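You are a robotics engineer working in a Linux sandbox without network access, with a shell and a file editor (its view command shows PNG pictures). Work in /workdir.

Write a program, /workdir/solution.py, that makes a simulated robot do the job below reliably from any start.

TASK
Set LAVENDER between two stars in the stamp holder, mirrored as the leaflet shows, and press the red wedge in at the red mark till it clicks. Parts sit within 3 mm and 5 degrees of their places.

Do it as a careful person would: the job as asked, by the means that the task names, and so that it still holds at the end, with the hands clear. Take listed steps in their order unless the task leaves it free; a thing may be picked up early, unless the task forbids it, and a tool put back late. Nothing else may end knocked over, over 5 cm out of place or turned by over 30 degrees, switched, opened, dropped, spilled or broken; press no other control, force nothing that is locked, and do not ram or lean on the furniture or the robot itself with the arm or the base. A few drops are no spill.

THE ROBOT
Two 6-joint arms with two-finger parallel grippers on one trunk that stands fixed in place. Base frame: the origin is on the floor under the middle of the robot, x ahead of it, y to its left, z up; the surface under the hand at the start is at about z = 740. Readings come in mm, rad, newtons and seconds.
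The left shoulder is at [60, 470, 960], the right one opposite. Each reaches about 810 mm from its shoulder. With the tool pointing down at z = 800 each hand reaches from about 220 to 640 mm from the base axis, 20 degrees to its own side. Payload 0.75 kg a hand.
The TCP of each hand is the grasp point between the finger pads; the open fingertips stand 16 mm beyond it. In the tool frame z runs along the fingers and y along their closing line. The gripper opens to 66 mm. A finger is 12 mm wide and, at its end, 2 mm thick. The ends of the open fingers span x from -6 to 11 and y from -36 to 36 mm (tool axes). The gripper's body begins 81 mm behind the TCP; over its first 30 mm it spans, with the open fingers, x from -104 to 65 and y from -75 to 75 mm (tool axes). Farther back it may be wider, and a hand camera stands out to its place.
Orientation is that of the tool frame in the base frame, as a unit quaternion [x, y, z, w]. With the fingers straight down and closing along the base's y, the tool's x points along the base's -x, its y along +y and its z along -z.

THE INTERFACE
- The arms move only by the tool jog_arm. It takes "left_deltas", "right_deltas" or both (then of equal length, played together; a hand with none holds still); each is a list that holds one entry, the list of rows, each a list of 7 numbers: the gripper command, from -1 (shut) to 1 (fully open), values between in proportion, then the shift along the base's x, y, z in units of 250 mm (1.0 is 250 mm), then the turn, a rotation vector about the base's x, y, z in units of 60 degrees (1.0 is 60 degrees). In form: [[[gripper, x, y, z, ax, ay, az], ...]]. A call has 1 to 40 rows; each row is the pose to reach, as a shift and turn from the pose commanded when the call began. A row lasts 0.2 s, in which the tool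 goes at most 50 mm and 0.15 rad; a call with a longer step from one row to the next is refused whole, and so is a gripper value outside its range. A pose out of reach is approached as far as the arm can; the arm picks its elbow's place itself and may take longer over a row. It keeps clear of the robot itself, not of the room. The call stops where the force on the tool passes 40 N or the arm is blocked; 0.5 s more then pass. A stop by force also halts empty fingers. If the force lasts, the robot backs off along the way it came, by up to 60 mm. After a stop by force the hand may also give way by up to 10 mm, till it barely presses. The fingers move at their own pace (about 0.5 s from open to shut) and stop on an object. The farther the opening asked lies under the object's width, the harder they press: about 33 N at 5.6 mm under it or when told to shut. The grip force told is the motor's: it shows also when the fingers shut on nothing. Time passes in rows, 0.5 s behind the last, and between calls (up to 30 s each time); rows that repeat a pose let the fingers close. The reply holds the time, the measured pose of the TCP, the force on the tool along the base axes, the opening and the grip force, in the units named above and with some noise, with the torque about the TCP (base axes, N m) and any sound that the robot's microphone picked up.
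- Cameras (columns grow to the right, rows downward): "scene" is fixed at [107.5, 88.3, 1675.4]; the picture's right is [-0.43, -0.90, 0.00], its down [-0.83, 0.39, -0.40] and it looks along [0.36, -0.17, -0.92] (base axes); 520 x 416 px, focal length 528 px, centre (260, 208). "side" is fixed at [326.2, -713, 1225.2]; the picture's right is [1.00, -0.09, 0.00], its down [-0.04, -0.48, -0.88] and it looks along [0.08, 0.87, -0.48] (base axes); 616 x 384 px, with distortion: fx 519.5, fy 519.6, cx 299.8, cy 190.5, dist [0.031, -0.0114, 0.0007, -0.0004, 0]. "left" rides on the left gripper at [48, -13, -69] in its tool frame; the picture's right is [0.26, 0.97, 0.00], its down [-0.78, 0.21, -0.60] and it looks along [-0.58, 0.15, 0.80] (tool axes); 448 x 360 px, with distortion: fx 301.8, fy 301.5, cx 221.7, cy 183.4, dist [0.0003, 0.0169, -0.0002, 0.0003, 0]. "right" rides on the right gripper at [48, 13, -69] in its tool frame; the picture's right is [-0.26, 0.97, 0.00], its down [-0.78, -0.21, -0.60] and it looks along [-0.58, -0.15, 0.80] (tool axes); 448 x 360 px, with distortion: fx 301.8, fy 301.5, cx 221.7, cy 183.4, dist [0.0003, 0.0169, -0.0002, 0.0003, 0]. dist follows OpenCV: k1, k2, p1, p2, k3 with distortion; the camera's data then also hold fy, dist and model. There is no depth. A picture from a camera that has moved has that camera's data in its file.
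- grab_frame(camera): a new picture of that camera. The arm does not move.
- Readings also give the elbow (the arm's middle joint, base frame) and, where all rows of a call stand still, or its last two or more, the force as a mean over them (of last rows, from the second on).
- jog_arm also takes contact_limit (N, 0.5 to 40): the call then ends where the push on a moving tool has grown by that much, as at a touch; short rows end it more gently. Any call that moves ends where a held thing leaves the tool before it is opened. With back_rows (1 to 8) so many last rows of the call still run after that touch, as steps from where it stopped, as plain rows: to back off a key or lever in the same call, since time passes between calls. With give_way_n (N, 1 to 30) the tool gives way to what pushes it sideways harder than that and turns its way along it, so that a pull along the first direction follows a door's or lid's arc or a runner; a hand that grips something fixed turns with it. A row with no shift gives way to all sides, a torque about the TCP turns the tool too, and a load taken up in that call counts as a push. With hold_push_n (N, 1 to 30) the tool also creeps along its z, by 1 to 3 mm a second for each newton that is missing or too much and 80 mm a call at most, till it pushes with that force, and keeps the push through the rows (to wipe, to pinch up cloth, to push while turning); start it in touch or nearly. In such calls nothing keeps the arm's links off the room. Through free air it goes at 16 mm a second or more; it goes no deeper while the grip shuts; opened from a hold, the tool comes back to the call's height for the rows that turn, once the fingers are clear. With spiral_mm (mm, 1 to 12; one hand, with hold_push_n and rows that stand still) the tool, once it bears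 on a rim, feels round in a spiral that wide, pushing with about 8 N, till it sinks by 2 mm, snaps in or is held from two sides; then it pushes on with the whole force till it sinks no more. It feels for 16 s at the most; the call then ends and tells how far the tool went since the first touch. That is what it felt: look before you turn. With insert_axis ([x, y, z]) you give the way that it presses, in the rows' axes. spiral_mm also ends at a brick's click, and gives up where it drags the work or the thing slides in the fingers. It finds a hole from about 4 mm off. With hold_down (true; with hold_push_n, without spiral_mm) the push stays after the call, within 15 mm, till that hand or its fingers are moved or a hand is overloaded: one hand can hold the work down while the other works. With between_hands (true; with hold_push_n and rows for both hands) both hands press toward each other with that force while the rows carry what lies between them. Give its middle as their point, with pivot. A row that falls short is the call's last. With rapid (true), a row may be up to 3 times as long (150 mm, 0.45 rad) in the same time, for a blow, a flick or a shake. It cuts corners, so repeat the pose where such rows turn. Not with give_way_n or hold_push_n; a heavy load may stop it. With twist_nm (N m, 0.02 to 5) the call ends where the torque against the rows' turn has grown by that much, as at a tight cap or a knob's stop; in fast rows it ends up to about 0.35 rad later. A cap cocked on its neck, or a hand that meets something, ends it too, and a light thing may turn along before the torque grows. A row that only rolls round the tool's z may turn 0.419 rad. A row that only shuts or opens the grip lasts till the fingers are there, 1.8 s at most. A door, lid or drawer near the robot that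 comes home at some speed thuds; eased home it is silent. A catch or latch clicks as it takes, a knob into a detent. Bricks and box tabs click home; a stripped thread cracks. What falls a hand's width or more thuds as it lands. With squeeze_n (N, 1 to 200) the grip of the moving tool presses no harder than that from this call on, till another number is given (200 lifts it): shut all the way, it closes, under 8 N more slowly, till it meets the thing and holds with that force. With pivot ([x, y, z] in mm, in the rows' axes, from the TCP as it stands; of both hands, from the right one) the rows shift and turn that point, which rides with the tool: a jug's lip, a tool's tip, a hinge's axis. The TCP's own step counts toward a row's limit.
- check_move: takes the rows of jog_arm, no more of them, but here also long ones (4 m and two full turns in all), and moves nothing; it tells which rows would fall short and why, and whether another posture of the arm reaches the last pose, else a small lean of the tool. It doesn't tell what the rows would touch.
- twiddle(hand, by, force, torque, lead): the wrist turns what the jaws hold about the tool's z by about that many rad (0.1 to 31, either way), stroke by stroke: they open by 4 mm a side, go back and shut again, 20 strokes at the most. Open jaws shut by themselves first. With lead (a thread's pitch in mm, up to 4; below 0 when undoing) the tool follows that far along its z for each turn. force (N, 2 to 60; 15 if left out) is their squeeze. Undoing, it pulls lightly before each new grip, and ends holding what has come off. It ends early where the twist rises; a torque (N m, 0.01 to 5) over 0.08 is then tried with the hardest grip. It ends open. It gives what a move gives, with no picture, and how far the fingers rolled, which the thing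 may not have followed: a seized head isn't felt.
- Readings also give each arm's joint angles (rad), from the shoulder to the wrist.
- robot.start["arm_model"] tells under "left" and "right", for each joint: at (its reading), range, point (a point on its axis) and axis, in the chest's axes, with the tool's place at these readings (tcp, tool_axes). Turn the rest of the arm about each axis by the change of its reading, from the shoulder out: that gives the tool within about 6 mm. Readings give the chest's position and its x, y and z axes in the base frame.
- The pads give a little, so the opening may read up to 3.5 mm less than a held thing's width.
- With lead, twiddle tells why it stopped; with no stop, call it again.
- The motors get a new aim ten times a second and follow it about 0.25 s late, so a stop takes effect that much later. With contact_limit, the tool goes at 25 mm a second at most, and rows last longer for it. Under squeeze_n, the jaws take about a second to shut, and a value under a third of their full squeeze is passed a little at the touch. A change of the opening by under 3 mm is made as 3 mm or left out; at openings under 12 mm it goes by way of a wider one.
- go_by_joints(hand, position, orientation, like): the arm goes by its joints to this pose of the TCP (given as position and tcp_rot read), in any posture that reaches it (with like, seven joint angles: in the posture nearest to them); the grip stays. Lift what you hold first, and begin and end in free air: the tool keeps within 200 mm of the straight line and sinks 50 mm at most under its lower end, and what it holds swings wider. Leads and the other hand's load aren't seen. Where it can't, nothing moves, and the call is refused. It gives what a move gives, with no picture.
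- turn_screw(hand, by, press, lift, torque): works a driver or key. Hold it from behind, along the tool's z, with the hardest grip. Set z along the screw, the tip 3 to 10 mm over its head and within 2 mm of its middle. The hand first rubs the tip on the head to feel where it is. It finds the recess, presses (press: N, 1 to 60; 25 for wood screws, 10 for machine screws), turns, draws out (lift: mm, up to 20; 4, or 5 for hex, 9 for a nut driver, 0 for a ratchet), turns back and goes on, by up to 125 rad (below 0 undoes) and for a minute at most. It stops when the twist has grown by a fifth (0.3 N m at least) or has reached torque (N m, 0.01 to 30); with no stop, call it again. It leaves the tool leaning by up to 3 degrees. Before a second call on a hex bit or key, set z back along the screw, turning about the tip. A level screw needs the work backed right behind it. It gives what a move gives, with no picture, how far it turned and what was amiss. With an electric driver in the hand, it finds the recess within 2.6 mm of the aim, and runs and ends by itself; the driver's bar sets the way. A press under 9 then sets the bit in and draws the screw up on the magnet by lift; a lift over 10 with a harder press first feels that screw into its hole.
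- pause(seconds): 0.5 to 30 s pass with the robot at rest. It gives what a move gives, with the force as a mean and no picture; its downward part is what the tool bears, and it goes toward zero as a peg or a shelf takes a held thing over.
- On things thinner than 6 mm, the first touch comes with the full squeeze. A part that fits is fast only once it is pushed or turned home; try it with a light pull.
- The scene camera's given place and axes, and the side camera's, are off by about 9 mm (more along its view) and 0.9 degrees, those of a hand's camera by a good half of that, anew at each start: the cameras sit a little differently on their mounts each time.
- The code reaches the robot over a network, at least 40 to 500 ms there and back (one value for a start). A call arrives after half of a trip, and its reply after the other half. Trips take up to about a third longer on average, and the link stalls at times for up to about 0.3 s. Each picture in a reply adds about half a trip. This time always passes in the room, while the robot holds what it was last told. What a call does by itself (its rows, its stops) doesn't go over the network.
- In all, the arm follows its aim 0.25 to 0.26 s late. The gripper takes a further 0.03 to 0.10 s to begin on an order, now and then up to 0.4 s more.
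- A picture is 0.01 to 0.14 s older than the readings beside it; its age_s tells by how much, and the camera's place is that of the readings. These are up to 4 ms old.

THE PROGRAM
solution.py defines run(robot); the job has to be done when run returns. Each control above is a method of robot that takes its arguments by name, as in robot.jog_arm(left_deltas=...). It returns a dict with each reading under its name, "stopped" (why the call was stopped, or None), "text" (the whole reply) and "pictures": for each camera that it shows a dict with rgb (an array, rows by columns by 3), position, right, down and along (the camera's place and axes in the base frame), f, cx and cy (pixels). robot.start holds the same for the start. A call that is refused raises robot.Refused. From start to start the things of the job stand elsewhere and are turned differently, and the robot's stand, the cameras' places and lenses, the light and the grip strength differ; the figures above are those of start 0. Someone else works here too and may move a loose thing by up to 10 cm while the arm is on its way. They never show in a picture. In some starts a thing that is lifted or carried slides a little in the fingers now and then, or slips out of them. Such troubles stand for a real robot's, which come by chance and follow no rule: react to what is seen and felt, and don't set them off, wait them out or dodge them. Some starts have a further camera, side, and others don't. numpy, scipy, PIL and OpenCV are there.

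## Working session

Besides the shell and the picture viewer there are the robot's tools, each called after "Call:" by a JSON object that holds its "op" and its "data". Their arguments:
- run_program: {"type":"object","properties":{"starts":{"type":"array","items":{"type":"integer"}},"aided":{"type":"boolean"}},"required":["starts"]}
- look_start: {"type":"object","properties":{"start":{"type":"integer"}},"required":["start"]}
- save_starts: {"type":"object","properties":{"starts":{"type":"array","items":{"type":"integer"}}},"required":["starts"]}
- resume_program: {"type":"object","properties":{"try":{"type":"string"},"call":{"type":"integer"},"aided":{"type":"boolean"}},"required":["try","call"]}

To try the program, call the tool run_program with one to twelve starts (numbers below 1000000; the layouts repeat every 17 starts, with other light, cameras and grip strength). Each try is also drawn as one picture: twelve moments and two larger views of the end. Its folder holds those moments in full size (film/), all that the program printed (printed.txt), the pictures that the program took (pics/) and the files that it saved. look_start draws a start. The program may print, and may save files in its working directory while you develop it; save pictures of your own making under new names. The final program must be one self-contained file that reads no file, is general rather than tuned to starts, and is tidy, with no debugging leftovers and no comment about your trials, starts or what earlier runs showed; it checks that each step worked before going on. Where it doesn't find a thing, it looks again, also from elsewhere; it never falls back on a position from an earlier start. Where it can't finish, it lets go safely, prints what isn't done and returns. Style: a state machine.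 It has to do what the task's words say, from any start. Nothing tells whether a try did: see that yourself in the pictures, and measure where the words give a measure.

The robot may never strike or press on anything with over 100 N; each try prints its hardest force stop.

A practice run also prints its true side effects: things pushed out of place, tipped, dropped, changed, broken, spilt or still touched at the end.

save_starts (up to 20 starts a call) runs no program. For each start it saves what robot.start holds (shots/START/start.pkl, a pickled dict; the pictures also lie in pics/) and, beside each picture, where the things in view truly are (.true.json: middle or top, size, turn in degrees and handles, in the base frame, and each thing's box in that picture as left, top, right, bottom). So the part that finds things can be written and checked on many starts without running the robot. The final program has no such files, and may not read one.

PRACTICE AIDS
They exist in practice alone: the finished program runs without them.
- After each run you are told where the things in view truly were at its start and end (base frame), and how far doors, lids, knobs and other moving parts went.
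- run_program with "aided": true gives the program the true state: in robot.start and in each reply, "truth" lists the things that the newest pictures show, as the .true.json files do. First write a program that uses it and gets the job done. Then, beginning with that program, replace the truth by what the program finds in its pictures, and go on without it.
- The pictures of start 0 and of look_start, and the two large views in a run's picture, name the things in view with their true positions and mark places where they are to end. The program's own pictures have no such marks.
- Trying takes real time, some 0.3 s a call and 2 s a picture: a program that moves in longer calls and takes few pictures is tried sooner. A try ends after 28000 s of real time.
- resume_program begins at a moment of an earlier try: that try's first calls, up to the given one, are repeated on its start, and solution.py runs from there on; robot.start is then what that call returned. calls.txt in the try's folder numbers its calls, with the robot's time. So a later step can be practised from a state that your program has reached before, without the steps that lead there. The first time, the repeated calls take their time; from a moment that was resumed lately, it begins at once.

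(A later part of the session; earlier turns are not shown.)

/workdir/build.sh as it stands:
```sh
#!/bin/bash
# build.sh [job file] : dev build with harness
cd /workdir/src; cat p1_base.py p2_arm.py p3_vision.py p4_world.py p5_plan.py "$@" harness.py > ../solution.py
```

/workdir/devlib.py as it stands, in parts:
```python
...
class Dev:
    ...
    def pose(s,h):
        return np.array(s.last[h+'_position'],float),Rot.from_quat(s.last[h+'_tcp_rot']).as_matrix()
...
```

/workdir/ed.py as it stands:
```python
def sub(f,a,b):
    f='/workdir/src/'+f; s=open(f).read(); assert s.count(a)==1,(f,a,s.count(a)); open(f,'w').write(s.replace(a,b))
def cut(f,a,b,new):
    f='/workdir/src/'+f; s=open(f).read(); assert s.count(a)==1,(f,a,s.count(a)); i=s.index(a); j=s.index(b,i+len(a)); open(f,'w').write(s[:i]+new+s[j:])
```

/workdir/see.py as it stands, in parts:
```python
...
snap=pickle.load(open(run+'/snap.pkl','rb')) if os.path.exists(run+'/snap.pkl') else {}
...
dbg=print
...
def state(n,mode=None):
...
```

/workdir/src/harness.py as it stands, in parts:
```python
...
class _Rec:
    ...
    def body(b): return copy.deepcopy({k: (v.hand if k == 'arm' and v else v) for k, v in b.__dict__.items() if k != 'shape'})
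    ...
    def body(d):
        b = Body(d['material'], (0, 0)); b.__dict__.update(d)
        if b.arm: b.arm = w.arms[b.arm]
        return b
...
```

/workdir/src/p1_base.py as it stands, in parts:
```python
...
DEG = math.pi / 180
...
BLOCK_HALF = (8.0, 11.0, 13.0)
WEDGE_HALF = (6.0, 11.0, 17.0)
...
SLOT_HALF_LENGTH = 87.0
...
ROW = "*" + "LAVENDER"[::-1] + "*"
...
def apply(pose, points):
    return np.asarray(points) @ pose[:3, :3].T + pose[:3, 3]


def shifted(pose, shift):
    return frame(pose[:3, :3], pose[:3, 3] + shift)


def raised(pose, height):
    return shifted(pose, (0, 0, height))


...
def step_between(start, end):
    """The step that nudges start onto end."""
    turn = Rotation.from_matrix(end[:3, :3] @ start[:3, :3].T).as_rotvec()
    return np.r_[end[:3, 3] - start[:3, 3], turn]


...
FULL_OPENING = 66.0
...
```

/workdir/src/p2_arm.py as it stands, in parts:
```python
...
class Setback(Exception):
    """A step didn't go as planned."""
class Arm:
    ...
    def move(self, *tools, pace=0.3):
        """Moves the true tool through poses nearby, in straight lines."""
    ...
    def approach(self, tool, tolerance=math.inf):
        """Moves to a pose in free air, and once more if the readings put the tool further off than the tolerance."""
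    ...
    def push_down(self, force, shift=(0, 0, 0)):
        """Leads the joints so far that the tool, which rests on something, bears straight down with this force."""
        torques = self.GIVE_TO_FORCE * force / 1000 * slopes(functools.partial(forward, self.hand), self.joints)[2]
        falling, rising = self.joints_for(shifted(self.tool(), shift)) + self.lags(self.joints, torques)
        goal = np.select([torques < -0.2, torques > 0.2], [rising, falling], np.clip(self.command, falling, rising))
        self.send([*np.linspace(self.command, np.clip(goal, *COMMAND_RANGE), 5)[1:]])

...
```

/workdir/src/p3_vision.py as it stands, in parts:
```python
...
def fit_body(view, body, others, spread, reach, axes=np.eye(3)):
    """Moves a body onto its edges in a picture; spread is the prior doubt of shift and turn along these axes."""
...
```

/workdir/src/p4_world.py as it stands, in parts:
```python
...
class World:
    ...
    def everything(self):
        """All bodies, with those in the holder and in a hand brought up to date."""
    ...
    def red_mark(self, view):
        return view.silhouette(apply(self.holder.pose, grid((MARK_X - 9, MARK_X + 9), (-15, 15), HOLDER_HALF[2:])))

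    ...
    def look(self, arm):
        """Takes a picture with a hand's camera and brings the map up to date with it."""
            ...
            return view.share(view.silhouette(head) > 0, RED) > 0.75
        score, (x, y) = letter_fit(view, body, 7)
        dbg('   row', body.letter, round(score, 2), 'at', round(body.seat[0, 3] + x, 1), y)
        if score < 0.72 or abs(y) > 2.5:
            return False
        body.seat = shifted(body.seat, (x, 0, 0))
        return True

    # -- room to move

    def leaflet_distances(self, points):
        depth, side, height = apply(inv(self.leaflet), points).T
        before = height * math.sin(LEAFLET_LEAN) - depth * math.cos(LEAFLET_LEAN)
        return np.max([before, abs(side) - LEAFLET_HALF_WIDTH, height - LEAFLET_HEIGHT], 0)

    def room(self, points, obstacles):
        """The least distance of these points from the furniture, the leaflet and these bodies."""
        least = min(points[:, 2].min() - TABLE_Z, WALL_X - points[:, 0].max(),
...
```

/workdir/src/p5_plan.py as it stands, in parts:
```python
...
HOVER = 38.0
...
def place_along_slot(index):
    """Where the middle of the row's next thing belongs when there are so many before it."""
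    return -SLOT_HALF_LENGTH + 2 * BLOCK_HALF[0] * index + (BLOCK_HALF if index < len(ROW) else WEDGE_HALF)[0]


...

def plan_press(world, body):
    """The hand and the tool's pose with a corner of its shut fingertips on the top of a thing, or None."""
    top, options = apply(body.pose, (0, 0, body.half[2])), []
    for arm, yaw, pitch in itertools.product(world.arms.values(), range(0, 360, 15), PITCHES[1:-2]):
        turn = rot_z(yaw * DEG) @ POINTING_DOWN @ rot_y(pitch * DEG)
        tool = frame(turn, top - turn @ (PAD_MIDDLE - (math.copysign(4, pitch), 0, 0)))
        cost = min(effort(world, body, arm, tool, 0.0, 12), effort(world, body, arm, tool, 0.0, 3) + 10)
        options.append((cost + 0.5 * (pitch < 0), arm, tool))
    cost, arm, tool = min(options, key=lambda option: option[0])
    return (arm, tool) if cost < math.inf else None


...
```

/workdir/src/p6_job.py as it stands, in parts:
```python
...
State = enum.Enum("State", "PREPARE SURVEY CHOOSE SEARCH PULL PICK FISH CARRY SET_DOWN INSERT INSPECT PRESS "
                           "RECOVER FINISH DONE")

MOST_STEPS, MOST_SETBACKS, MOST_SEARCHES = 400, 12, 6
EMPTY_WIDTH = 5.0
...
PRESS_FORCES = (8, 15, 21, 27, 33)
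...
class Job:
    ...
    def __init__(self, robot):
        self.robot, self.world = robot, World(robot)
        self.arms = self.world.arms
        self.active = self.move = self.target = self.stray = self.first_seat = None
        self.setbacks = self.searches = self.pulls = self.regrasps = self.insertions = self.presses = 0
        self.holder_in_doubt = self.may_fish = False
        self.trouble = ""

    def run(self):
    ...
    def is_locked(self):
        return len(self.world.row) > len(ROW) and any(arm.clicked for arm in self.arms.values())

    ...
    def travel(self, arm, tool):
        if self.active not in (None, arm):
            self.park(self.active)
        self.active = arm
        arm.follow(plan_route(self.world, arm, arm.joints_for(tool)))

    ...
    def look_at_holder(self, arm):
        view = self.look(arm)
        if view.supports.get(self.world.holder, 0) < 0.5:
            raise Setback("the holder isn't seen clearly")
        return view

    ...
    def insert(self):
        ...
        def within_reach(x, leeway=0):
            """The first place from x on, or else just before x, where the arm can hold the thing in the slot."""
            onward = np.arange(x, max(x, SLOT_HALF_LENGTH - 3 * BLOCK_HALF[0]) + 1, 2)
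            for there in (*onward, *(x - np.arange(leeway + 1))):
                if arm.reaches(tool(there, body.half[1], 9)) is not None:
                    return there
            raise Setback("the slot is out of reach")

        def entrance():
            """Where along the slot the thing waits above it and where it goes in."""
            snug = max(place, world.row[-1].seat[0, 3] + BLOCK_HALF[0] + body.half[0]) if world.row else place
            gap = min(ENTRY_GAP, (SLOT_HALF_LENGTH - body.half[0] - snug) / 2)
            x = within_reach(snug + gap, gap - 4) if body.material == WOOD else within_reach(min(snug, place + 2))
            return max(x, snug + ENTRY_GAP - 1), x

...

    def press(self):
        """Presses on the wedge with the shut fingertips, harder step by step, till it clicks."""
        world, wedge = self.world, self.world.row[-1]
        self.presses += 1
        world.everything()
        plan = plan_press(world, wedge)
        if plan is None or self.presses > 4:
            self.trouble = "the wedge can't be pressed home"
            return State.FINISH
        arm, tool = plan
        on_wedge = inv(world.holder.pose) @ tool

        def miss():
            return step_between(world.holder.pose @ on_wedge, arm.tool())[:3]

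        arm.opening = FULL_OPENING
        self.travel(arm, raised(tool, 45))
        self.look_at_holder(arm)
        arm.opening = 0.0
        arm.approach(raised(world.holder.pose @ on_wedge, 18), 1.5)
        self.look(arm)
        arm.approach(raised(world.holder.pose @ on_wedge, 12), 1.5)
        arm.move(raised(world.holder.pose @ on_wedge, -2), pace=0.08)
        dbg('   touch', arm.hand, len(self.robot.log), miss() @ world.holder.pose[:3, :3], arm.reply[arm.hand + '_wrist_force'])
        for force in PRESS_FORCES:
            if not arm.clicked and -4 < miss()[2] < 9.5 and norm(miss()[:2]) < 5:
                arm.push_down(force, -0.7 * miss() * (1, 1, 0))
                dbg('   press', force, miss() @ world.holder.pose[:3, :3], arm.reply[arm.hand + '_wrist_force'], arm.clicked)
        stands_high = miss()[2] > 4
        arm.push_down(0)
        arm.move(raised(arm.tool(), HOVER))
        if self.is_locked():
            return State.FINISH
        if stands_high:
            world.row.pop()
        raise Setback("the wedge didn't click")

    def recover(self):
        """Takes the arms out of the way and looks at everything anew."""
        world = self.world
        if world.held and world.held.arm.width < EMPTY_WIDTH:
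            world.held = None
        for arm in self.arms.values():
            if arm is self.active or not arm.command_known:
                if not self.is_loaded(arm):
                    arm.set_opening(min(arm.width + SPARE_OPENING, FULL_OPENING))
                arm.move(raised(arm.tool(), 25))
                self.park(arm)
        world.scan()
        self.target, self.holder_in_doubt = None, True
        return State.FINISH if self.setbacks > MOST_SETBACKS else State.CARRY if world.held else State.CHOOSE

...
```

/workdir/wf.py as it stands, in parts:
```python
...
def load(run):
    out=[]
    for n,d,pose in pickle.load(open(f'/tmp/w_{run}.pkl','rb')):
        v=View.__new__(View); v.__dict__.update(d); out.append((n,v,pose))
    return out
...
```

View /workdir/v/a.png

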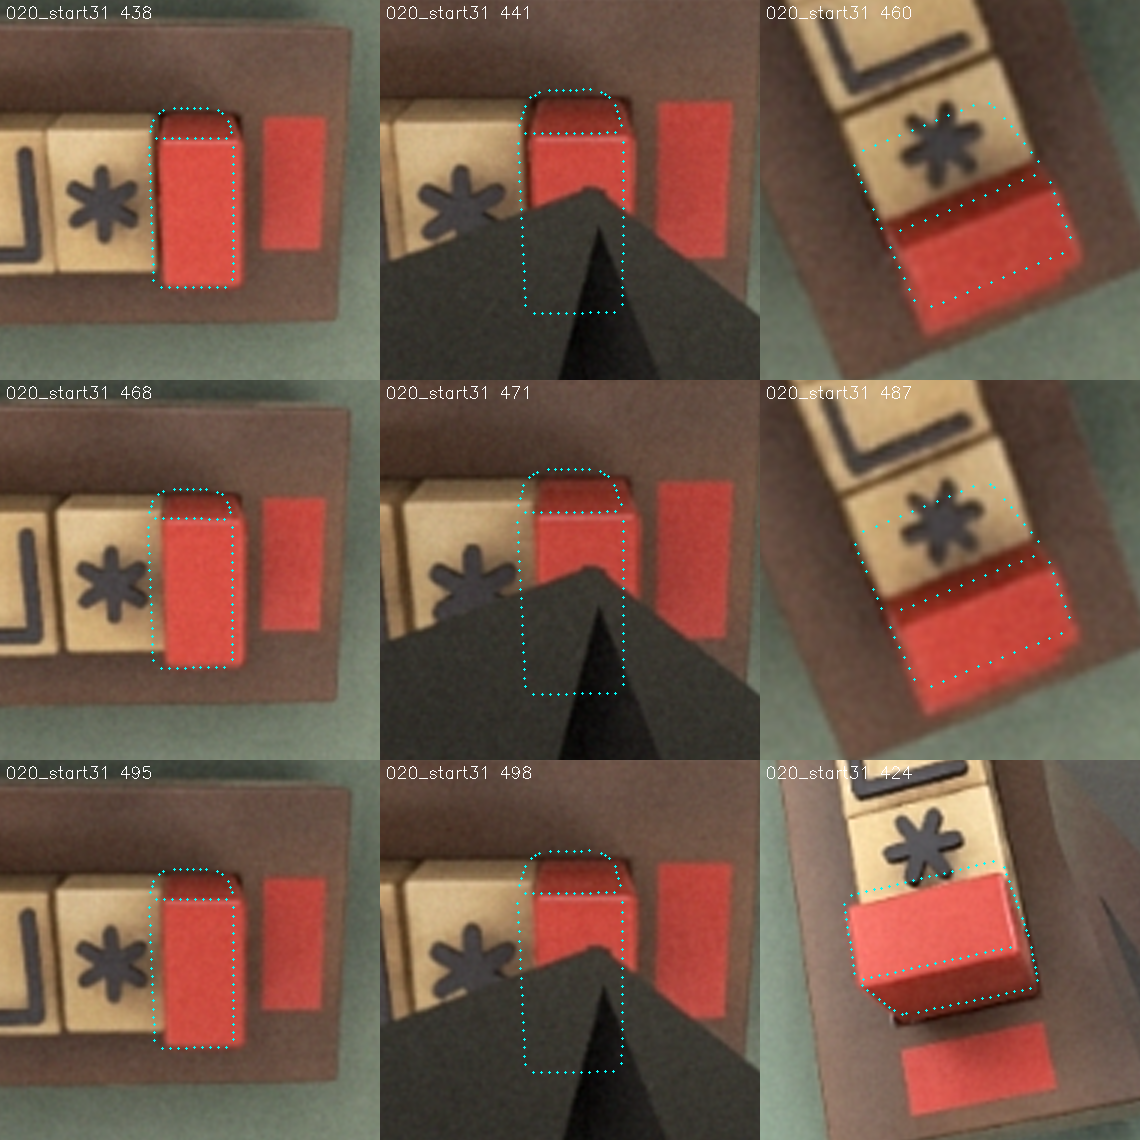

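```bash
cd /workdir && cat > e8.py <<'EOF'
from ed import *
W='p4_world.py'
sub(W,'''    # -- room to move
''','''    def measure_wedge(self, view):
        """Finds how the wedge stands in the slot; it has some play along it."""
        wedge, axes = self.row[-1], self.holder.pose[:3, :3]
        view.covered |= self.red_mark(view)
        support = fit_body(view, wedge, self.everything(), (2, 0.3, 0.5, 0.01, 0.05, 0.01), 14, axes)
        dbg('   wedge', round(support, 2), apply(inv(self.holder.pose) @ wedge.pose, (0, 0, 17)), step_between(self.holder.pose, wedge.pose)[3:] @ axes / DEG)
        if support > 0.5:
            wedge.seat = inv(self.holder.pose) @ wedge.pose

    # -- room to move
''')
EOF
python3 e8.py && ./build.sh p6_job.py && cat > /tmp/mw.py <<'EOF'
import sys,re
runs=sys.argv[1:]
sys.argv=['x','017_start0']
exec(open('/workdir/see.py').read())
for run in sorted(sum((glob.glob('/workdir/runs/'+a+'*') for a in runs),[])):
    L=open(run+'/dev.txt').read().split('\n')
    log=pickle.load(open(run+'/log.pkl','rb')); snap=pickle.load(open(run+'/snap.pkl','rb'))
    for i,l in enumerate(L):
        if l.startswith('STATE PRESS') and 'look' in L[i+1]:
            n=int(L[i+1].split()[1]); w,v=state(n); print(run.split('/')[-1],n,end=' '); w.measure_wedge(v)
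EOF
python3 /tmp/mw.py 017 019 020
```

```text
017_start1 381    wedge 0.83 [80.73  0.01 39.16] [-0.01  1.08  0.05]
017_start11 523    wedge 1.0 [80.68 -0.01 39.27] [0.08 2.54 0.02]
017_start12 452    wedge 1.0 [81.11  0.08 39.06] [-0.07  0.4  -0.05]
017_start15 502    wedge 1.0 [80.28  0.04 38.89] [-0.07  0.95 -0.21]
017_start9 507    wedge 1.0 [80.58 -0.07 39.27] [0.05 1.15 0.19]
019_start0 478    wedge 1.0 [80.44  0.   39.23] [-0.07  0.65 -0.01]
019_start2 544    wedge 1.0 [80.45  0.03 38.95] [-0.02  0.94  0.05]
019_start2 571    wedge 1.0 [80.61  0.15 38.91] [-0.14  0.96 -0.4 ]
019_start26 531    wedge 1.0 [80.6  -0.63 39.21] [ 0.41  1.78 -0.15]
019_start3 456    wedge 1.0 [80.29  0.09 38.95] [-0.05  0.74  0.19]
019_start4 550    wedge 1.0 [80.46  0.04 38.92] [-0.08 -0.38  0.1 ]
020_start19 496    wedge 1.0 [79.88  0.08 39.28] [-0.04 -1.64  0.  ]
020_start22 522    wedge 1.0 [81.26  0.01 39.  ] [-0.01  0.77  0.02]
020_start24 506    wedge 0.9 [80.67  0.04 38.99] [-0.03  0.23 -0.07]
020_start25 414    wedge 0.94 [80.58 -0.17 39.16] [ 0.11  1.56 -0.02]
020_start27 531    wedge 1.0 [79.93 -0.1  39.02] [ 0.04  0.79 -0.31]
020_start27 560    wedge 1.0 [79.86 -0.09 39.03] [0.06 0.54 0.02]
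020_start27 588    wedge 1.0 [80.03 -0.18 39.07] [ 0.12  0.74 -0.05]
020_start31 438    wedge 1.0 [80.32 -0.08 38.92] [ 0.11 -0.84  0.2 ]
020_start31 468    wedge 1.0 [80.84  0.04 38.87] [ 0.03  0.98 -0.01]
020_start31 495    wedge 1.0 [80.58  0.   38.9 ] [ 0.05  0.81 -0.19]
020_start33 512    wedge 1.0 [80.66 -0.3  39.11] [ 0.18  0.82 -0.  ]
020_start6 494    wedge 1.0 [81.02  0.08 38.97] [-0.06  0.39  0.02]
```

```bash
cd /workdir && cat > e9.py <<'EOF'
from ed import *
W='p4_world.py'; J='p6_job.py'; P='p5_plan.py'
sub(W,'''        """Finds how the wedge stands in the slot; it has some play along it."""''','''        """Finds how the wedge stands in the slot, where it has some play. Tells whether it is seen there."""''')
sub(W,'''            wedge.seat = inv(self.holder.pose) @ wedge.pose

''','''            wedge.seat = inv(self.holder.pose) @ wedge.pose
        return support > 0.5

''')
cut(J,'''    def press(self):''','''    def recover(self):''','''    def press(self):
        """Presses on the middle of the wedge with the shut fingertips, harder step by step, till it clicks."""
        world, wedge = self.world, self.world.row[-1]

        def top():
            return apply(world.holder.pose @ wedge.seat, (0, 0, wedge.half[2]))

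        def tool(height=0.0):
            return shifted(from_top, top() + self.press_aim + (0, 0, height))

        def miss():
            return step_between(tool(), arm.tool())[:3]

        self.presses += 1
        plan = plan_press(world, wedge, top())
        if plan is None or self.presses > MOST_PRESSES:
            self.trouble = "the wedge can't be pressed home"
            return State.FINISH
        arm, from_top = plan
        arm.opening = FULL_OPENING
        self.travel(arm, tool(45))
        if not world.measure_wedge(self.look_at_holder(arm)) and self.presses % 2:
            raise Setback("the wedge isn't seen in its place")
        arm.opening = 0.0
        arm.approach(tool(18), 1.5)
        self.look(arm)
        arm.approach(tool(12), 1.5)
        arm.move(tool(-2), pace=0.08)
        dbg('   touch', arm.hand, len(self.robot.log), miss() @ world.holder.pose[:3, :3], arm.reply[arm.hand + '_wrist_force'])
        for force in PRESS_FORCES:
            if not arm.clicked and -4 < miss()[2] < 9.5 and norm(miss()[:2]) < 4:
                arm.push_down(force, -0.7 * miss() * (1, 1, 0))
                dbg('   press', force, miss() @ world.holder.pose[:3, :3], arm.reply[arm.hand + '_wrist_force'], arm.clicked)
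        drift = miss()
        arm.push_down(0)
        arm.move(raised(arm.tool(), HOVER))
        if self.is_locked():
            return State.FINISH
        # A wedge that is pressed off its middle leans over and takes the fingertips along.
        self.press_aim = np.clip(self.press_aim - 0.3 * drift * (1, 1, 0), -2.5, 2.5)
        if drift[2] > 4:
            world.row.pop()
        raise Setback("the wedge didn't click")

''')
sub(J,'''        self.trouble = ""
''','''        self.press_aim, self.trouble = np.zeros(3), ""
''')
sub(J,"MOST_STEPS, MOST_SETBACKS, MOST_SEARCHES = 400, 12, 6","MOST_STEPS, MOST_SETBACKS, MOST_SEARCHES, MOST_PRESSES = 400, 15, 6, 6")
sub(P,'''def plan_press(world, body):
    """The hand and the tool's pose with a corner of its shut fingertips on the top of a thing, or None."""
    top, options = apply(body.pose, (0, 0, body.half[2])), []
''','''def plan_press(world, body, top):
    """The hand and the tool's pose, counted from the top of a thing, with a fingertip's corner on it; or None."""
    options = []
''')
sub(P,'''        options.append((cost + 0.5 * (pitch < 0), arm, tool))''','''        options.append((cost + 0.5 * (pitch < 0), arm, shifted(tool, -top)))''')
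sub(P,'''    return -SLOT_HALF_LENGTH + 2 * BLOCK_HALF[0] * index + (BLOCK_HALF if index < len(ROW) else WEDGE_HALF)[0]
''','''    start = -SLOT_HALF_LENGTH + 2 * BLOCK_HALF[0] * index
    return start + BLOCK_HALF[0] if index < len(ROW) else (start + SLOT_HALF_LENGTH) / 2
''')
sub(J,"else within_reach(min(snug, place + 2))","else within_reach(min(snug, place + 1))")
EOF
python3 e9.py && ./build.sh p6_job.py && grep -n -B3 -A25 "STATE SEARCH" runs/020_start27/dev.txt | cut -c1-200 | head -60;  grep -n -B6 -A16 "STATE SEARCH" runs/020_start6/dev.txt | cut -c1-260 | head -40
```

```text
213-   row E 0.97 at 2.2 0.0
214-STATE CHOOSE 308
215-MAP H(520,166) *(473,285,0.55) M(448,331,0.17) P(442,235,0.32) W(451,181,lying,0.85) A(414,121,0.13) T(445,-61,0.59) L(418,-8,0.60) ?(585,95,unposed,0.00)
216:STATE SEARCH 308
217-  scan 310 n 9 -> 9
218-  look 314 left corr [-0.4  0.5  0.5] [ 0.1  0.1 -0.1] sup H1.0 n 9
219-  look 317 left corr [ 0.1 -0.3  0.3] [-0.  -0.1  0.1] sup H1.0 V1.0 n 9
220-STATE CHOOSE 318
221-STATE INSPECT 318
222-  look 320 left corr [-0.  -0.  -0.4] [-0.1 -0.1  0.1] sup H1.0 W0.9 V1.0 n 9
223-   row * 0.98 at -79.0 0.5
224-   row R 0.95 at -62.5 0.5
225-   row E 0.96 at -46.8 0.25
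226-   row D 0.95 at -30.8 -0.25
227-   row N 0.96 at -14.8 0.0
228-   row E 0.97 at 1.5 -0.25
229-  look 323 left corr [ 0.7 -0.4 -0. ] [-0.   0.1 -0. ] sup H0.9 W0.9 A1.0 T1.0 L1.0 V1.0 n 9
230-   inspected 6 views 2 strays []
231-STATE CHOOSE 324
232-MAP H(520,165) *(473,285,0.55) M(448,331,0.17) P(443,235,0.32) W(451,181,lying,0.85) A(414,121,0.13) T(445,-61,0.59) L(418,-8,0.60) V(583,95,0.06)
233-MOVE V [583.  95. 753.] left -22 cost 7.5 spare 5 to [330.   0. 753.]
234-STATE PICK 324
235-  look 326 left corr [-1.2  0.6  0.4] [ 0.1 -0.  -0.1] sup H0.9 V1.0 n 9
236-  look 329 left corr [0.2 0.2 0.1] [ 0. -0.  0.] sup H1.0 V1.0 n 9
237-   pick miss [ 0.75  0.39 -0.97]
238-   held first [1.92 1.  ] best [1.92 1.   0.21]
239-  look 334 left corr [-0.  -0.2  0.1] [-0.  0. -0.] sup H1.0 n 8
240-STATE CARRY 335
241-STATE SET_DOWN 335
41-   eased bottom [-78.3  -1.8 -11.6] turn [-0.1  0.1 -0.3] F [-7.9, 3.4, 2.5]
42-  look 95 left corr [-0.2  0.4  0.1] [ 0.  -0.1  0. ] sup H0.9 E0.9 P1.0 *1.0 M1.0 D1.0 n 14
43-   holder moved [-2.07  0.5   0.    0.    0.    0.44]
44-   row * 0.97 at -78.0 0.5
45-STATE CHOOSE 96
46-MAP H(525,122) L(603,-44,0.27) T(453,-101,0.61) ?(589,13,unposed,0.00) E(608,57,0.29) W(461,24,lying,0.82) N(403,100,0.17) E(589,227,0.35) V(372,140,0.09) P(451,196,0.18) *(444,231,0.48) M(457,291,0.29) A(356,306,0.10) D(446,373,0.51)
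47:STATE SEARCH 96
48-  scan 97 n 14 -> 14
49-  look 101 left corr [-0.4  1.  -0.7] [ 0.2 -0.   0. ] sup W1.0 N0.9 V1.0 n 14
50-  look 104 left corr [-1.6  1.1  0.2] [-0.1 -0.   0.1] sup H1.0 L0.9 R0.8 E0.9 n 14
51-STATE CHOOSE 105
52-STATE INSPECT 105
53-  look 107 left corr [ 1.3 -1.3 -0.4] [-0.2  0.1  0.1] sup H1.0 E1.0 N1.0 E0.9 V1.0 P0.9 n 14
54-   row * 0.97 at -78.0 0.25
55-  look 110 left corr [-0.7  1.   1. ] [ 0.1  0.2 -0.1] sup H1.0 L1.0 R1.0 E1.0 W0.9 n 14
56-   inspected 1 views 2 strays []
57-STATE CHOOSE 111
58-  look 113 left corr [-0.2 -0.3 -0.4] [-0.1  0.   0. ] sup H1.0 E0.9 n 14
59-MAP H(526,122) L(602,-45,0.25) T(453,-101,0.61) R(590,13,0.15) E(608,57,0.22) W(461,24,lying,0.82) N(403,100,0.17) E(588,227,0.54) V(372,140,0.11) P(451,196,0.18) *(444,231,0.48) M(457,291,0.29) A(356,306,0.10) D(446,373,0.51)
60-MOVE R [590.  13. 753.] left 36 cost 14.3 spare 1.5 to [350.   0. 753.]
61-STATE PICK 114
62-  look 117 left corr [ 1.9 -0.4 -0.2] [ 0.1 -0.3 -0.1] sup H1.0 L1.0 R1.0 E1.0 W1.0 n 14
63-  look 120 left corr [ 0.2 -0.4  0.2] [ 0. -0.  0.] sup H1.0 L0.9 R1.0 E1.0 n 14
```

Call:
{"op": "run_program", "data": {"starts": [102,103,104,105,106,107,108,109,110,111,112,113]}}

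```text
start 102: the program ran to its end; ended at 897 s after 522 calls; force stops 0; side effects: none; picture: runs/021_start102/film.png
truly, at the start (base frame, mm): stamp holder middle [530.0, 2.0, 757.0], turned -80.0 degrees; star block middle [438.0, -52.0, 754.0], turned 50.0 degrees; letter r block middle [620.0, -69.0, 754.0], turned 168.0 degrees; letter e block middle [473.0, -150.0, 754.0], turned 131.0 degrees; letter d block middle [305.0, 256.0, 754.0], turned 131.0 degrees; letter n block middle [359.0, -213.0, 754.0], turned 34.0 degrees; letter e block middle [407.0, 17.0, 754.0], turned 56.0 degrees; letter v block middle [349.0, 52.0, 754.0], turned -79.0 degrees; letter a block middle [522.0, 241.0, 754.0], turned 146.0 degrees; letter l block middle [355.0, -149.0, 754.0], turned 16.0 degrees; star block middle [433.0, 274.0, 754.0], turned 109.0 degrees; locking wedge middle [340.0, -51.0, 746.0], turned 31.0 degrees; letter p block middle [445.0, 100.0, 754.0], turned -81.0 degrees; letter t block middle [450.0, -195.0, 754.0], turned 2.0 degrees; letter m block middle [450.0, 195.0, 754.0], turned -173.0 degrees
truly, at the end (base frame, mm): stamp holder middle [526.0, 2.0, 757.0], turned -81.0 degrees; star block middle [537.0, -63.0, 776.0], turned 100.0 degrees; letter r block middle [516.0, 64.0, 776.0], turned -81.0 degrees; letter e block middle [527.0, 1.0, 776.0], turned -81.0 degrees; letter d block middle [521.0, 32.0, 776.0], turned -81.0 degrees; letter n block middle [524.0, 17.0, 776.0], turned -81.0 degrees; letter e block middle [519.0, 48.0, 776.0], turned -81.0 degrees; letter v block middle [529.0, -15.0, 776.0], turned -81.0 degrees; letter a block middle [532.0, -31.0, 776.0], turned -81.0 degrees; letter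 l block middle [534.0, -47.0, 776.0], turned -81.0 degrees; star block middle [514.0, 80.0, 776.0], turned -81.0 degrees; locking wedge middle [539.0, -78.0, 779.0], turned -81.0 degrees

start 103: the program ran to its end; ended at 714 s after 430 calls; force stops 0; side effects: none; picture: runs/021_start103/film.png
truly, at the start (base frame, mm): stamp holder middle [612.0, 276.0, 757.0], turned 91.0 degrees; star block middle [728.0, 506.0, 754.0], turned -108.0 degrees; letter r block middle [408.0, 246.0, 754.0], turned -23.0 degrees; letter e block middle [364.0, 41.0, 754.0], turned -175.0 degrees; letter d block middle [451.0, 213.0, 754.0], turned -119.0 degrees; letter n block middle [491.0, -52.0, 754.0], turned 5.0 degrees; letter e block middle [433.0, -18.0, 754.0], turned -178.0 degrees; letter v block middle [443.0, 507.0, 754.0], turned -63.0 degrees; letter a block middle [456.0, 372.0, 754.0], turned -85.0 degrees; letter l block middle [439.0, 92.0, 754.0], turned -54.0 degrees; star block middle [651.0, 477.0, 754.0], turned 162.0 degrees; locking wedge middle [545.0, 86.0, 746.0], turned -9.0 degrees; letter p block middle [495.0, 300.0, 754.0], turned -81.0 degrees; letter m block middle [500.0, 395.0, 754.0], turned -173.0 degrees; letter t block middle [500.0, 5.0, 754.0], turned 2.0 degrees
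truly, at the end (base frame, mm): stamp holder middle [604.0, 275.0, 757.0], turned 94.0 degrees; star block middle [600.0, 340.0, 776.0], turned -86.0 degrees; letter r block middle [608.0, 212.0, 776.0], turned 94.0 degrees; letter e block middle [607.0, 228.0, 776.0], turned 94.0 degrees; letter d block middle [607.0, 244.0, 776.0], turned 94.0 degrees; letter n block middle [606.0, 260.0, 776.0], turned -86.0 degrees; letter e block middle [605.0, 276.0, 776.0], turned 94.0 degrees; letter v block middle [603.0, 292.0, 776.0], turned 94.0 degrees; letter a block middle [603.0, 308.0, 776.0], turned 94.0 degrees; letter l block middle [601.0, 324.0, 776.0], turned 94.0 degrees; star block middle [609.0, 196.0, 776.0], turned 94.0 degrees; locking wedge middle [599.0, 356.0, 779.0], turned 94.0 degrees

start 104: the program ran to its end; ended at 966 s after 534 calls; force stops 0; side effects: none; picture: runs/021_start104/film.png
truly, at the start (base frame, mm): stamp holder middle [509.0, 70.0, 757.0], turned -93.0 degrees; star block middle [575.0, -86.0, 754.0], turned -164.0 degrees; letter r block middle [484.0, -69.0, 754.0], turned 93.0 degrees; letter e block middle [452.0, -113.0, 754.0], turned -31.0 degrees; letter d block middle [617.0, 136.0, 754.0], turned -88.0 degrees; letter n block middle [377.0, 107.0, 754.0], turned -53.0 degrees; letter e block middle [533.0, -235.0, 754.0], turned 142.0 degrees; letter v block middle [489.0, 268.0, 754.0], turned -72.0 degrees; letter a block middle [359.0, 205.0, 754.0], turned 53.0 degrees; letter l block middle [599.0, -178.0, 754.0], turned -3.0 degrees; star block middle [360.0, 264.0, 754.0], turned -79.0 degrees; locking wedge middle [332.0, -14.0, 746.0], turned -178.0 degrees; letter t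 block middle [450.0, -195.0, 754.0], turned 2.0 degrees; letter p block middle [445.0, 100.0, 754.0], turned -81.0 degrees; letter m block middle [450.0, 195.0, 754.0], turned -173.0 degrees
truly, at the end (base frame, mm): stamp holder middle [503.0, 71.0, 757.0], turned -93.0 degrees; star block middle [499.0, 6.0, 776.0], turned -93.0 degrees; letter r block middle [506.0, 134.0, 776.0], turned -93.0 degrees; letter e block middle [505.0, 118.0, 776.0], turned -93.0 degrees; letter d block middle [504.0, 102.0, 776.0], turned -93.0 degrees; letter n block middle [503.0, 86.0, 776.0], turned 87.0 degrees; letter e block middle [502.0, 70.0, 776.0], turned -93.0 degrees; letter v block middle [501.0, 54.0, 776.0], turned -93.0 degrees; letter a block middle [501.0, 38.0, 776.0], turned -93.0 degrees; letter l block middle [500.0, 22.0, 776.0], turned -93.0 degrees; star block middle [507.0, 150.0, 776.0], turned 87.0 degrees; locking wedge middle [498.0, -10.0, 779.0], turned -93.0 degrees

start 105: the program ran to its end; ended at 1208 s after 678 calls; force stops 0; side effects: none; picture: runs/021_start105/film.png
truly, at the start (base frame, mm): stamp holder middle [533.0, 24.0, 757.0], turned -85.0 degrees; star block middle [440.0, -154.0, 754.0], turned 104.0 degrees; letter r block middle [678.0, -175.0, 754.0], turned -135.0 degrees; letter e block middle [356.0, -32.0, 754.0], turned -36.0 degrees; letter d block middle [412.0, 151.0, 754.0], turned -21.0 degrees; letter n block middle [391.0, 45.0, 754.0], turned 53.0 degrees; letter e block middle [514.0, 170.0, 754.0], turned 42.0 degrees; letter v block middle [338.0, 195.0, 754.0], turned 41.0 degrees; letter a block middle [600.0, -27.0, 754.0], turned -98.0 degrees; letter l block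 middle [604.0, -283.0, 754.0], turned -127.0 degrees; star block middle [494.0, 238.0, 754.0], turned 170.0 degrees; locking wedge middle [436.0, -9.0, 746.0], turned 84.0 degrees; letter t block middle [450.0, -195.0, 754.0], turned 2.0 degrees; letter m block middle [450.0, 195.0, 754.0], turned -173.0 degrees; letter p block middle [445.0, 100.0, 754.0], turned -81.0 degrees
truly, at the end (base frame, mm): stamp holder middle [529.0, 25.0, 757.0], turned -87.0 degrees; star block middle [533.0, -40.0, 776.0], turned -87.0 degrees; letter r block middle [526.0, 88.0, 776.0], turned -87.0 degrees; letter e block middle [526.0, 72.0, 776.0], turned -87.0 degrees; letter d block middle [527.0, 56.0, 776.0], turned -87.0 degrees; letter n block middle [528.0, 40.0, 776.0], turned -87.0 degrees; letter e block middle [529.0, 24.0, 776.0], turned -87.0 degrees; letter v block middle [530.0, 8.0, 776.0], turned -87.0 degrees; letter a block middle [531.0, -8.0, 776.0], turned -87.0 degrees; letter l block middle [532.0, -24.0, 776.0], turned -87.0 degrees; star block middle [525.0, 104.0, 776.0], turned -87.0 degrees; locking wedge middle [534.0, -55.0, 779.0], turned -86.0 degrees

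start 106: the program ran to its end; ended at 1313 s after 708 calls; force stops 0; side effects: none; picture: runs/021_start106/film.png
truly, at the start (base frame, mm): stamp holder middle [524.0, 100.0, 757.0], turned -89.0 degrees; star block middle [531.0, 242.0, 754.0], turned 23.0 degrees; letter r block middle [619.0, 131.0, 754.0], turned 150.0 degrees; letter e block middle [389.0, -176.0, 754.0], turned -119.0 degrees; letter d block middle [616.0, 56.0, 754.0], turned 6.0 degrees; letter n block middle [363.0, -25.0, 754.0], turned -44.0 degrees; letter e block middle [542.0, -122.0, 754.0], turned -118.0 degrees; letter v block middle [374.0, 125.0, 754.0], turned 165.0 degrees; letter a block middle [510.0, -40.0, 754.0], turned -50.0 degrees; letter l block middle [497.0, -85.0, 754.0], turned 12.0 degrees; star block middle [451.0, 384.0, 754.0], turned -12.0 degrees; locking wedge middle [374.0, 31.0, 746.0], turned 148.0 degrees; letter p block middle [445.0, 150.0, 754.0], turned -81.0 degrees; letter m block middle [450.0, 245.0, 754.0], turned -173.0 degrees; letter t block middle [450.0, -145.0, 754.0], turned 2.0 degrees; stamp leaflet middle [764.0, 19.0, 873.0], turned -93.0 degrees
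truly, at the end (base frame, mm): stamp holder middle [520.0, 100.0, 757.0], turned -89.0 degrees; star block middle [520.0, 35.0, 776.0], turned -89.0 degrees; letter r block middle [518.0, 163.0, 776.0], turned -89.0 degrees; letter e block middle [518.0, 147.0, 776.0], turned -89.0 degrees; letter d block middle [519.0, 131.0, 776.0], turned -89.0 degrees; letter n block middle [519.0, 115.0, 776.0], turned -89.0 degrees; letter e block middle [520.0, 99.0, 776.0], turned -89.0 degrees; letter v block middle [520.0, 83.0, 776.0], turned -89.0 degrees; letter a block middle [520.0, 67.0, 776.0], turned -89.0 degrees; letter l block middle [520.0, 51.0, 776.0], turned -89.0 degrees; star block middle [518.0, 179.0, 776.0], turned 91.0 degrees; locking wedge middle [525.0, 21.0, 782.0], turned -89.0 degrees
Not done: 10 of 10 blocks are set and the wedge hasn't clicked; the wedge can't be pressed home.

start 107: the program ran to its end; ended at 1003 s after 595 calls; force stops 0; side effects: none; picture: runs/021_start107/film.png
truly, at the start (base frame, mm): stamp holder middle [530.0, 130.0, 757.0], turned -90.0 degrees; star block middle [443.0, 138.0, 754.0], turned -88.0 degrees; letter r block middle [654.0, -144.0, 754.0], turned -167.0 degrees; letter e block middle [529.0, -26.0, 754.0], turned 27.0 degrees; letter d block middle [527.0, 281.0, 754.0], turned -139.0 degrees; letter n block middle [496.0, -129.0, 754.0], turned -146.0 degrees; letter e block middle [440.0, -145.0, 754.0], turned 99.0 degrees; letter v block middle [608.0, 257.0, 754.0], turned 84.0 degrees; letter a block middle [517.0, 357.0, 754.0], turned -48.0 degrees; letter l block middle [538.0, -81.0, 754.0], turned 13.0 degrees; star block middle [456.0, 84.0, 754.0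], turned -11.0 degrees; locking wedge middle [453.0, 12.0, 746.0], turned -15.0 degrees; letter t block middle [450.0, -95.0, 754.0], turned 2.0 degrees; letter p block middle [445.0, 200.0, 754.0], turned -81.0 degrees; letter m block middle [450.0, 295.0, 754.0], turned -173.0 degrees
truly, at the end (base frame, mm): stamp holder middle [526.0, 131.0, 757.0], turned -90.0 degrees; star block middle [525.0, 66.0, 776.0], turned 90.0 degrees; letter r block middle [526.0, 194.0, 776.0], turned -90.0 degrees; letter e block middle [525.0, 130.0, 776.0], turned -90.0 degrees; letter d block middle [526.0, 162.0, 776.0], turned -90.0 degrees; letter n block middle [526.0, 146.0, 776.0], turned 90.0 degrees; letter e block middle [526.0, 178.0, 776.0], turned -90.0 degrees; letter v block middle [526.0, 114.0, 776.0], turned -90.0 degrees; letter a block middle [525.0, 98.0, 776.0], turned -90.0 degrees; letter l block middle [526.0, 82.0, 776.0], turned -90.0 degrees; star block middle [526.0, 210.0, 776.0], turned 90.0 degrees; locking wedge middle [525.0, 50.0, 779.0], turned 90.0 degrees

start 108: the program ran to its end; ended at 1275 s after 655 calls; force stops 0; side effects: none; picture: runs/021_start108/film.png
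truly, at the start (base frame, mm): stamp holder middle [521.0, 127.0, 757.0], turned -87.0 degrees; star block middle [438.0, 235.0, 754.0], turned 102.0 degrees; letter r block middle [584.0, 19.0, 754.0], turned 6.0 degrees; letter e block middle [602.0, 63.0, 754.0], turned 120.0 degrees; letter d block middle [438.0, 376.0, 754.0], turned 132.0 degrees; letter n block middle [398.0, 104.0, 754.0], turned 75.0 degrees; letter e block middle [581.0, 233.0, 754.0], turned 91.0 degrees; letter v block middle [367.0, 144.0, 754.0], turned 137.0 degrees; letter a block middle [349.0, 309.0, 754.0], turned 74.0 degrees; letter l block middle [598.0, -38.0, 754.0], turned -16.0 degrees; star block middle [587.0, 323.0, 754.0], turned -168.0 degrees; locking wedge middle [456.0, 29.0, 746.0], turned 118.0 degrees; letter p block middle [445.0, 200.0, 754.0], turned -81.0 degrees; letter m block middle [450.0, 295.0, 754.0], turned -173.0 degrees; letter t block middle [450.0, -95.0, 754.0], turned 2.0 degrees
truly, at the end (base frame, mm): stamp holder middle [515.0, 128.0, 757.0], turned -86.0 degrees; star block middle [510.0, 206.0, 776.0], turned -86.0 degrees; letter r block middle [511.0, 190.0, 776.0], turned -86.0 degrees; letter e block middle [515.0, 126.0, 776.0], turned -87.0 degrees; letter d block middle [513.0, 158.0, 776.0], turned -86.0 degrees; letter n block middle [514.0, 142.0, 776.0], turned 93.0 degrees; letter e block middle [512.0, 174.0, 776.0], turned -86.0 degrees; letter v block middle [516.0, 111.0, 776.0], turned -87.0 degrees; letter a block middle [517.0, 95.0, 776.0], turned -87.0 degrees; letter l block middle [518.0, 79.0, 776.0], turned -87.0 degrees; star block middle [519.0, 63.0, 776.0], turned 93.0 degrees; locking wedge middle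 [523.0, 33.0, 780.0], turned 32.0 degrees
Not done: 10 of 10 blocks are set and the wedge hasn't clicked; the wedge can't be pressed home.

start 109: the program ran to its end; ended at 1073 s after 516 calls; force stops 0; side effects: none; picture: runs/021_start109/film.png
truly, at the start (base frame, mm): stamp holder middle [518.0, 110.0, 757.0], turned -90.0 degrees; star block middle [583.0, 185.0, 754.0], turned 41.0 degrees; letter r block middle [564.0, -243.0, 754.0], turned 62.0 degrees; letter e block middle [642.0, 167.0, 754.0], turned -123.0 degrees; letter d block middle [311.0, 12.0, 754.0], turned 38.0 degrees; letter n block middle [623.0, -120.0, 754.0], turned -149.0 degrees; letter e block middle [456.0, 37.0, 754.0], turned 16.0 degrees; letter v block middle [420.0, 303.0, 754.0], turned -39.0 degrees; letter a block middle [740.0, 355.0, 754.0], turned -101.0 degrees; letter l block middle [447.0, -197.0, 754.0], turned 44.0 degrees; star block middle [395.0, 186.0, 754.0], turned -175.0 degrees; locking wedge middle [533.0, -46.0, 746.0], turned 25.0 degrees; letter m block middle [450.0, 245.0, 754.0], turned -173.0 degrees; letter p block middle [445.0, 150.0, 754.0], turned -81.0 degrees; letter t block middle [450.0, -145.0, 754.0], turned 2.0 degrees
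truly, at the end (base frame, mm): stamp holder middle [511.0, 111.0, 757.0], turned -89.0 degrees; star block middle [513.0, 46.0, 776.0], turned -88.0 degrees; letter r block middle [510.0, 174.0, 776.0], turned -89.0 degrees; letter e block middle [511.0, 110.0, 776.0], turned -89.0 degrees; letter d block middle [510.0, 142.0, 776.0], turned -89.0 degrees; letter n block middle [511.0, 126.0, 776.0], turned -89.0 degrees; letter e block middle [510.0, 158.0, 776.0], turned -89.0 degrees; letter v block middle [512.0, 94.0, 776.0], turned -89.0 degrees; letter a block middle [512.0, 78.0, 776.0], turned -89.0 degrees; letter l block middle [513.0, 62.0, 776.0], turned -89.0 degrees; star block middle [510.0, 190.0, 776.0], turned 91.0 degrees; locking wedge middle [513.0, 31.0, 779.0], turned -89.0 degrees

start 110: the program ran to its end; ended at 668 s after 417 calls; force stops 0; side effects: none; picture: runs/021_start110/film.png
truly, at the start (base frame, mm): stamp holder middle [514.0, 112.0, 757.0], turned -88.0 degrees; star block middle [670.0, 388.0, 754.0], turned 140.0 degrees; letter r block middle [545.0, 315.0, 754.0], turned -168.0 degrees; letter e block middle [358.0, 109.0, 754.0], turned 118.0 degrees; letter d block middle [592.0, 384.0, 754.0], turned 38.0 degrees; letter n block middle [449.0, 253.0, 754.0], turned -90.0 degrees; letter e block middle [589.0, 134.0, 754.0], turned -46.0 degrees; letter v block middle [386.0, 337.0, 754.0], turned -142.0 degrees; letter a block middle [438.0, 68.0, 754.0], turned 72.0 degrees; letter l block middle [305.0, -50.0, 754.0], turned -114.0 degrees; star block middle [613.0, 231.0, 754.0], turned 88.0 degrees; locking wedge middle [375.0, 35.0, 746.0], turned -67.0 degrees; letter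 m block middle [450.0, 295.0, 754.0], turned -173.0 degrees; letter t block middle [450.0, -95.0, 754.0], turned 2.0 degrees; letter p block middle [445.0, 200.0, 754.0], turned -81.0 degrees; stamp leaflet middle [772.0, 91.0, 873.0], turned -94.0 degrees
truly, at the end (base frame, mm): stamp holder middle [508.0, 113.0, 757.0], turned -87.0 degrees; star block middle [504.0, 192.0, 776.0], turned 93.0 degrees; letter r block middle [505.0, 176.0, 776.0], turned -87.0 degrees; letter e block middle [506.0, 160.0, 776.0], turned -87.0 degrees; letter d block middle [507.0, 144.0, 776.0], turned -87.0 degrees; letter n block middle [507.0, 128.0, 776.0], turned 93.0 degrees; letter e block middle [508.0, 112.0, 776.0], turned -87.0 degrees; letter v block middle [510.0, 96.0, 776.0], turned -87.0 degrees; letter a block middle [510.0, 80.0, 776.0], turned -87.0 degrees; letter l block middle [511.0, 64.0, 776.0], turned -87.0 degrees; star block middle [512.0, 48.0, 776.0], turned 93.0 degrees; locking wedge middle [512.0, 33.0, 779.0], turned -86.0 degrees

start 111: the program ran to its end; ended at 1031 s after 565 calls; force stops 0; side effects: none; picture: runs/021_start111/film.png
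truly, at the start (base frame, mm): stamp holder middle [541.0, 51.0, 757.0], turned -86.0 degrees; star block middle [520.0, 360.0, 754.0], turned -83.0 degrees; letter r block middle [290.0, -15.0, 754.0], turned -8.0 degrees; letter e block middle [603.0, -198.0, 754.0], turned 61.0 degrees; letter d block middle [476.0, 5.0, 754.0], turned 12.0 degrees; letter n block middle [471.0, 141.0, 754.0], turned 22.0 degrees; letter e block middle [393.0, -62.0, 754.0], turned 44.0 degrees; letter v block middle [374.0, 55.0, 754.0], turned 90.0 degrees; letter a block middle [487.0, 253.0, 754.0], turned -28.0 degrees; letter l block middle [529.0, -152.0, 754.0], turned 14.0 degrees; star block middle [411.0, 290.0, 754.0], turned 5.0 degrees; locking wedge middle [462.0, -100.0, 746.0], turned -121.0 degrees; letter t block middle [450.0, -195.0, 754.0], turned 2.0 degrees; letter p block middle [445.0, 100.0, 754.0], turned -81.0 degrees; letter m block middle [450.0, 195.0, 754.0], turned -173.0 degrees; stamp leaflet middle [767.0, 77.0, 873.0], turned -97.0 degrees
truly, at the end (base frame, mm): stamp holder middle [520.0, 54.0, 757.0], turned -85.0 degrees; star block middle [526.0, -10.0, 776.0], turned 95.0 degrees; letter r block middle [514.0, 117.0, 776.0], turned -85.0 degrees; letter e block middle [520.0, 53.0, 776.0], turned -85.0 degrees; letter d block middle [517.0, 85.0, 776.0], turned -85.0 degrees; letter n block middle [519.0, 69.0, 776.0], turned -85.0 degrees; letter e block middle [516.0, 101.0, 776.0], turned -85.0 degrees; letter v block middle [522.0, 37.0, 776.0], turned -85.0 degrees; letter a block middle [523.0, 21.0, 776.0], turned -85.0 degrees; letter l block middle [525.0, 6.0, 776.0], turned -85.0 degrees; star block middle [513.0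, 133.0, 776.0], turned 95.0 degrees; locking wedge middle [528.0, -26.0, 779.0], turned -86.0 degrees

start 112: the program ran to its end; ended at 964 s after 536 calls; force stops 0; side effects: none; picture: runs/021_start112/film.png
truly, at the start (base frame, mm): stamp holder middle [530.0, 180.0, 757.0], turned -90.0 degrees; star block middle [507.0, 452.0, 754.0], turned 112.0 degrees; letter r block middle [451.0, -152.0, 754.0], turned 13.0 degrees; letter e block middle [503.0, -81.0, 754.0], turned 114.0 degrees; letter d block middle [403.0, 328.0, 754.0], turned 79.0 degrees; letter n block middle [531.0, 13.0, 754.0], turned 44.0 degrees; letter e block middle [356.0, 145.0, 754.0], turned -28.0 degrees; letter v block middle [587.0, 111.0, 754.0], turned -123.0 degrees; letter a block middle [418.0, 136.0, 754.0], turned 136.0 degrees; letter l block middle [423.0, 8.0, 754.0], turned 121.0 degrees; star block middle [475.0, 300.0, 754.0], turned -103.0 degrees; locking wedge middle [454.0, 196.0, 746.0], turned 178.0 degrees; letter t block middle [450.0, -45.0, 754.0], turned 2.0 degrees; letter p block middle [445.0, 250.0, 754.0], turned -81.0 degrees; letter m block middle [450.0, 345.0, 754.0], turned -173.0 degrees
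truly, at the end (base frame, mm): stamp holder middle [523.0, 180.0, 757.0], turned -91.0 degrees; star block middle [521.0, 115.0, 776.0], turned -91.0 degrees; letter r block middle [524.0, 243.0, 776.0], turned -91.0 degrees; letter e block middle [523.0, 179.0, 776.0], turned -91.0 degrees; letter d block middle [523.0, 211.0, 776.0], turned -91.0 degrees; letter n block middle [523.0, 195.0, 776.0], turned 89.0 degrees; letter e block middle [524.0, 227.0, 776.0], turned -91.0 degrees; letter v block middle [523.0, 163.0, 776.0], turned -91.0 degrees; letter a block middle [522.0, 147.0, 776.0], turned -91.0 degrees; letter l block middle [522.0, 131.0, 776.0], turned -91.0 degrees; star block middle [524.0, 259.0, 776.0], turned -91.0 degrees; locking wedge middle [522.0, 100.0, 779.0], turned 88.0 degrees

start 113: the program ran to its end; ended at 1023 s after 607 calls; force stops 0; side effects: none; picture: runs/021_start113/film.png
truly, at the start (base frame, mm): stamp holder middle [475.0, 94.0, 757.0], turned 1.0 degrees; star block middle [491.0, 260.0, 754.0], turned 99.0 degrees; letter r block middle [495.0, -121.0, 754.0], turned 179.0 degrees; letter e block middle [561.0, -11.0, 754.0], turned -5.0 degrees; letter d block middle [570.0, 189.0, 754.0], turned 180.0 degrees; letter n block middle [550.0, -135.0, 754.0], turned -127.0 degrees; letter e block middle [534.0, -214.0, 754.0], turned 46.0 degrees; letter v block middle [492.0, 29.0, 754.0], turned -85.0 degrees; letter a block middle [477.0, 187.0, 754.0], turned 107.0 degrees; letter l block middle [616.0, -107.0, 754.0], turned -142.0 degrees; star block middle [382.0, -87.0, 754.0], turned -63.0 degrees; locking wedge middle [433.0, -29.0, 757.0], turned -64.0 degrees; letter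 p block middle [445.0, 150.0, 754.0], turned -81.0 degrees; letter m block middle [450.0, 245.0, 754.0], turned -173.0 degrees; letter t block middle [450.0, -145.0, 754.0], turned 2.0 degrees
truly, at the end (base frame, mm): stamp holder middle [475.0, 97.0, 757.0], turned 0.0 degrees; star block middle [396.0, 96.0, 776.0], turned -180.0 degrees; letter r block middle [412.0, 97.0, 776.0], turned 0.0 degrees; letter e block middle [476.0, 97.0, 776.0], turned 0.0 degrees; letter d block middle [444.0, 97.0, 776.0], turned 0.0 degrees; letter n block middle [460.0, 97.0, 776.0], turned 180.0 degrees; letter e block middle [428.0, 97.0, 776.0], turned 0.0 degrees; letter v block middle [492.0, 97.0, 776.0], turned 0.0 degrees; letter a block middle [508.0, 96.0, 776.0], turned 0.0 degrees; letter l block middle [524.0, 97.0, 776.0], turned 0.0 degrees; star block middle [540.0, 97.0, 776.0], turned 0.0 degrees; locking wedge middle [555.0, 97.0, 779.0], turned 0.0 degrees
```

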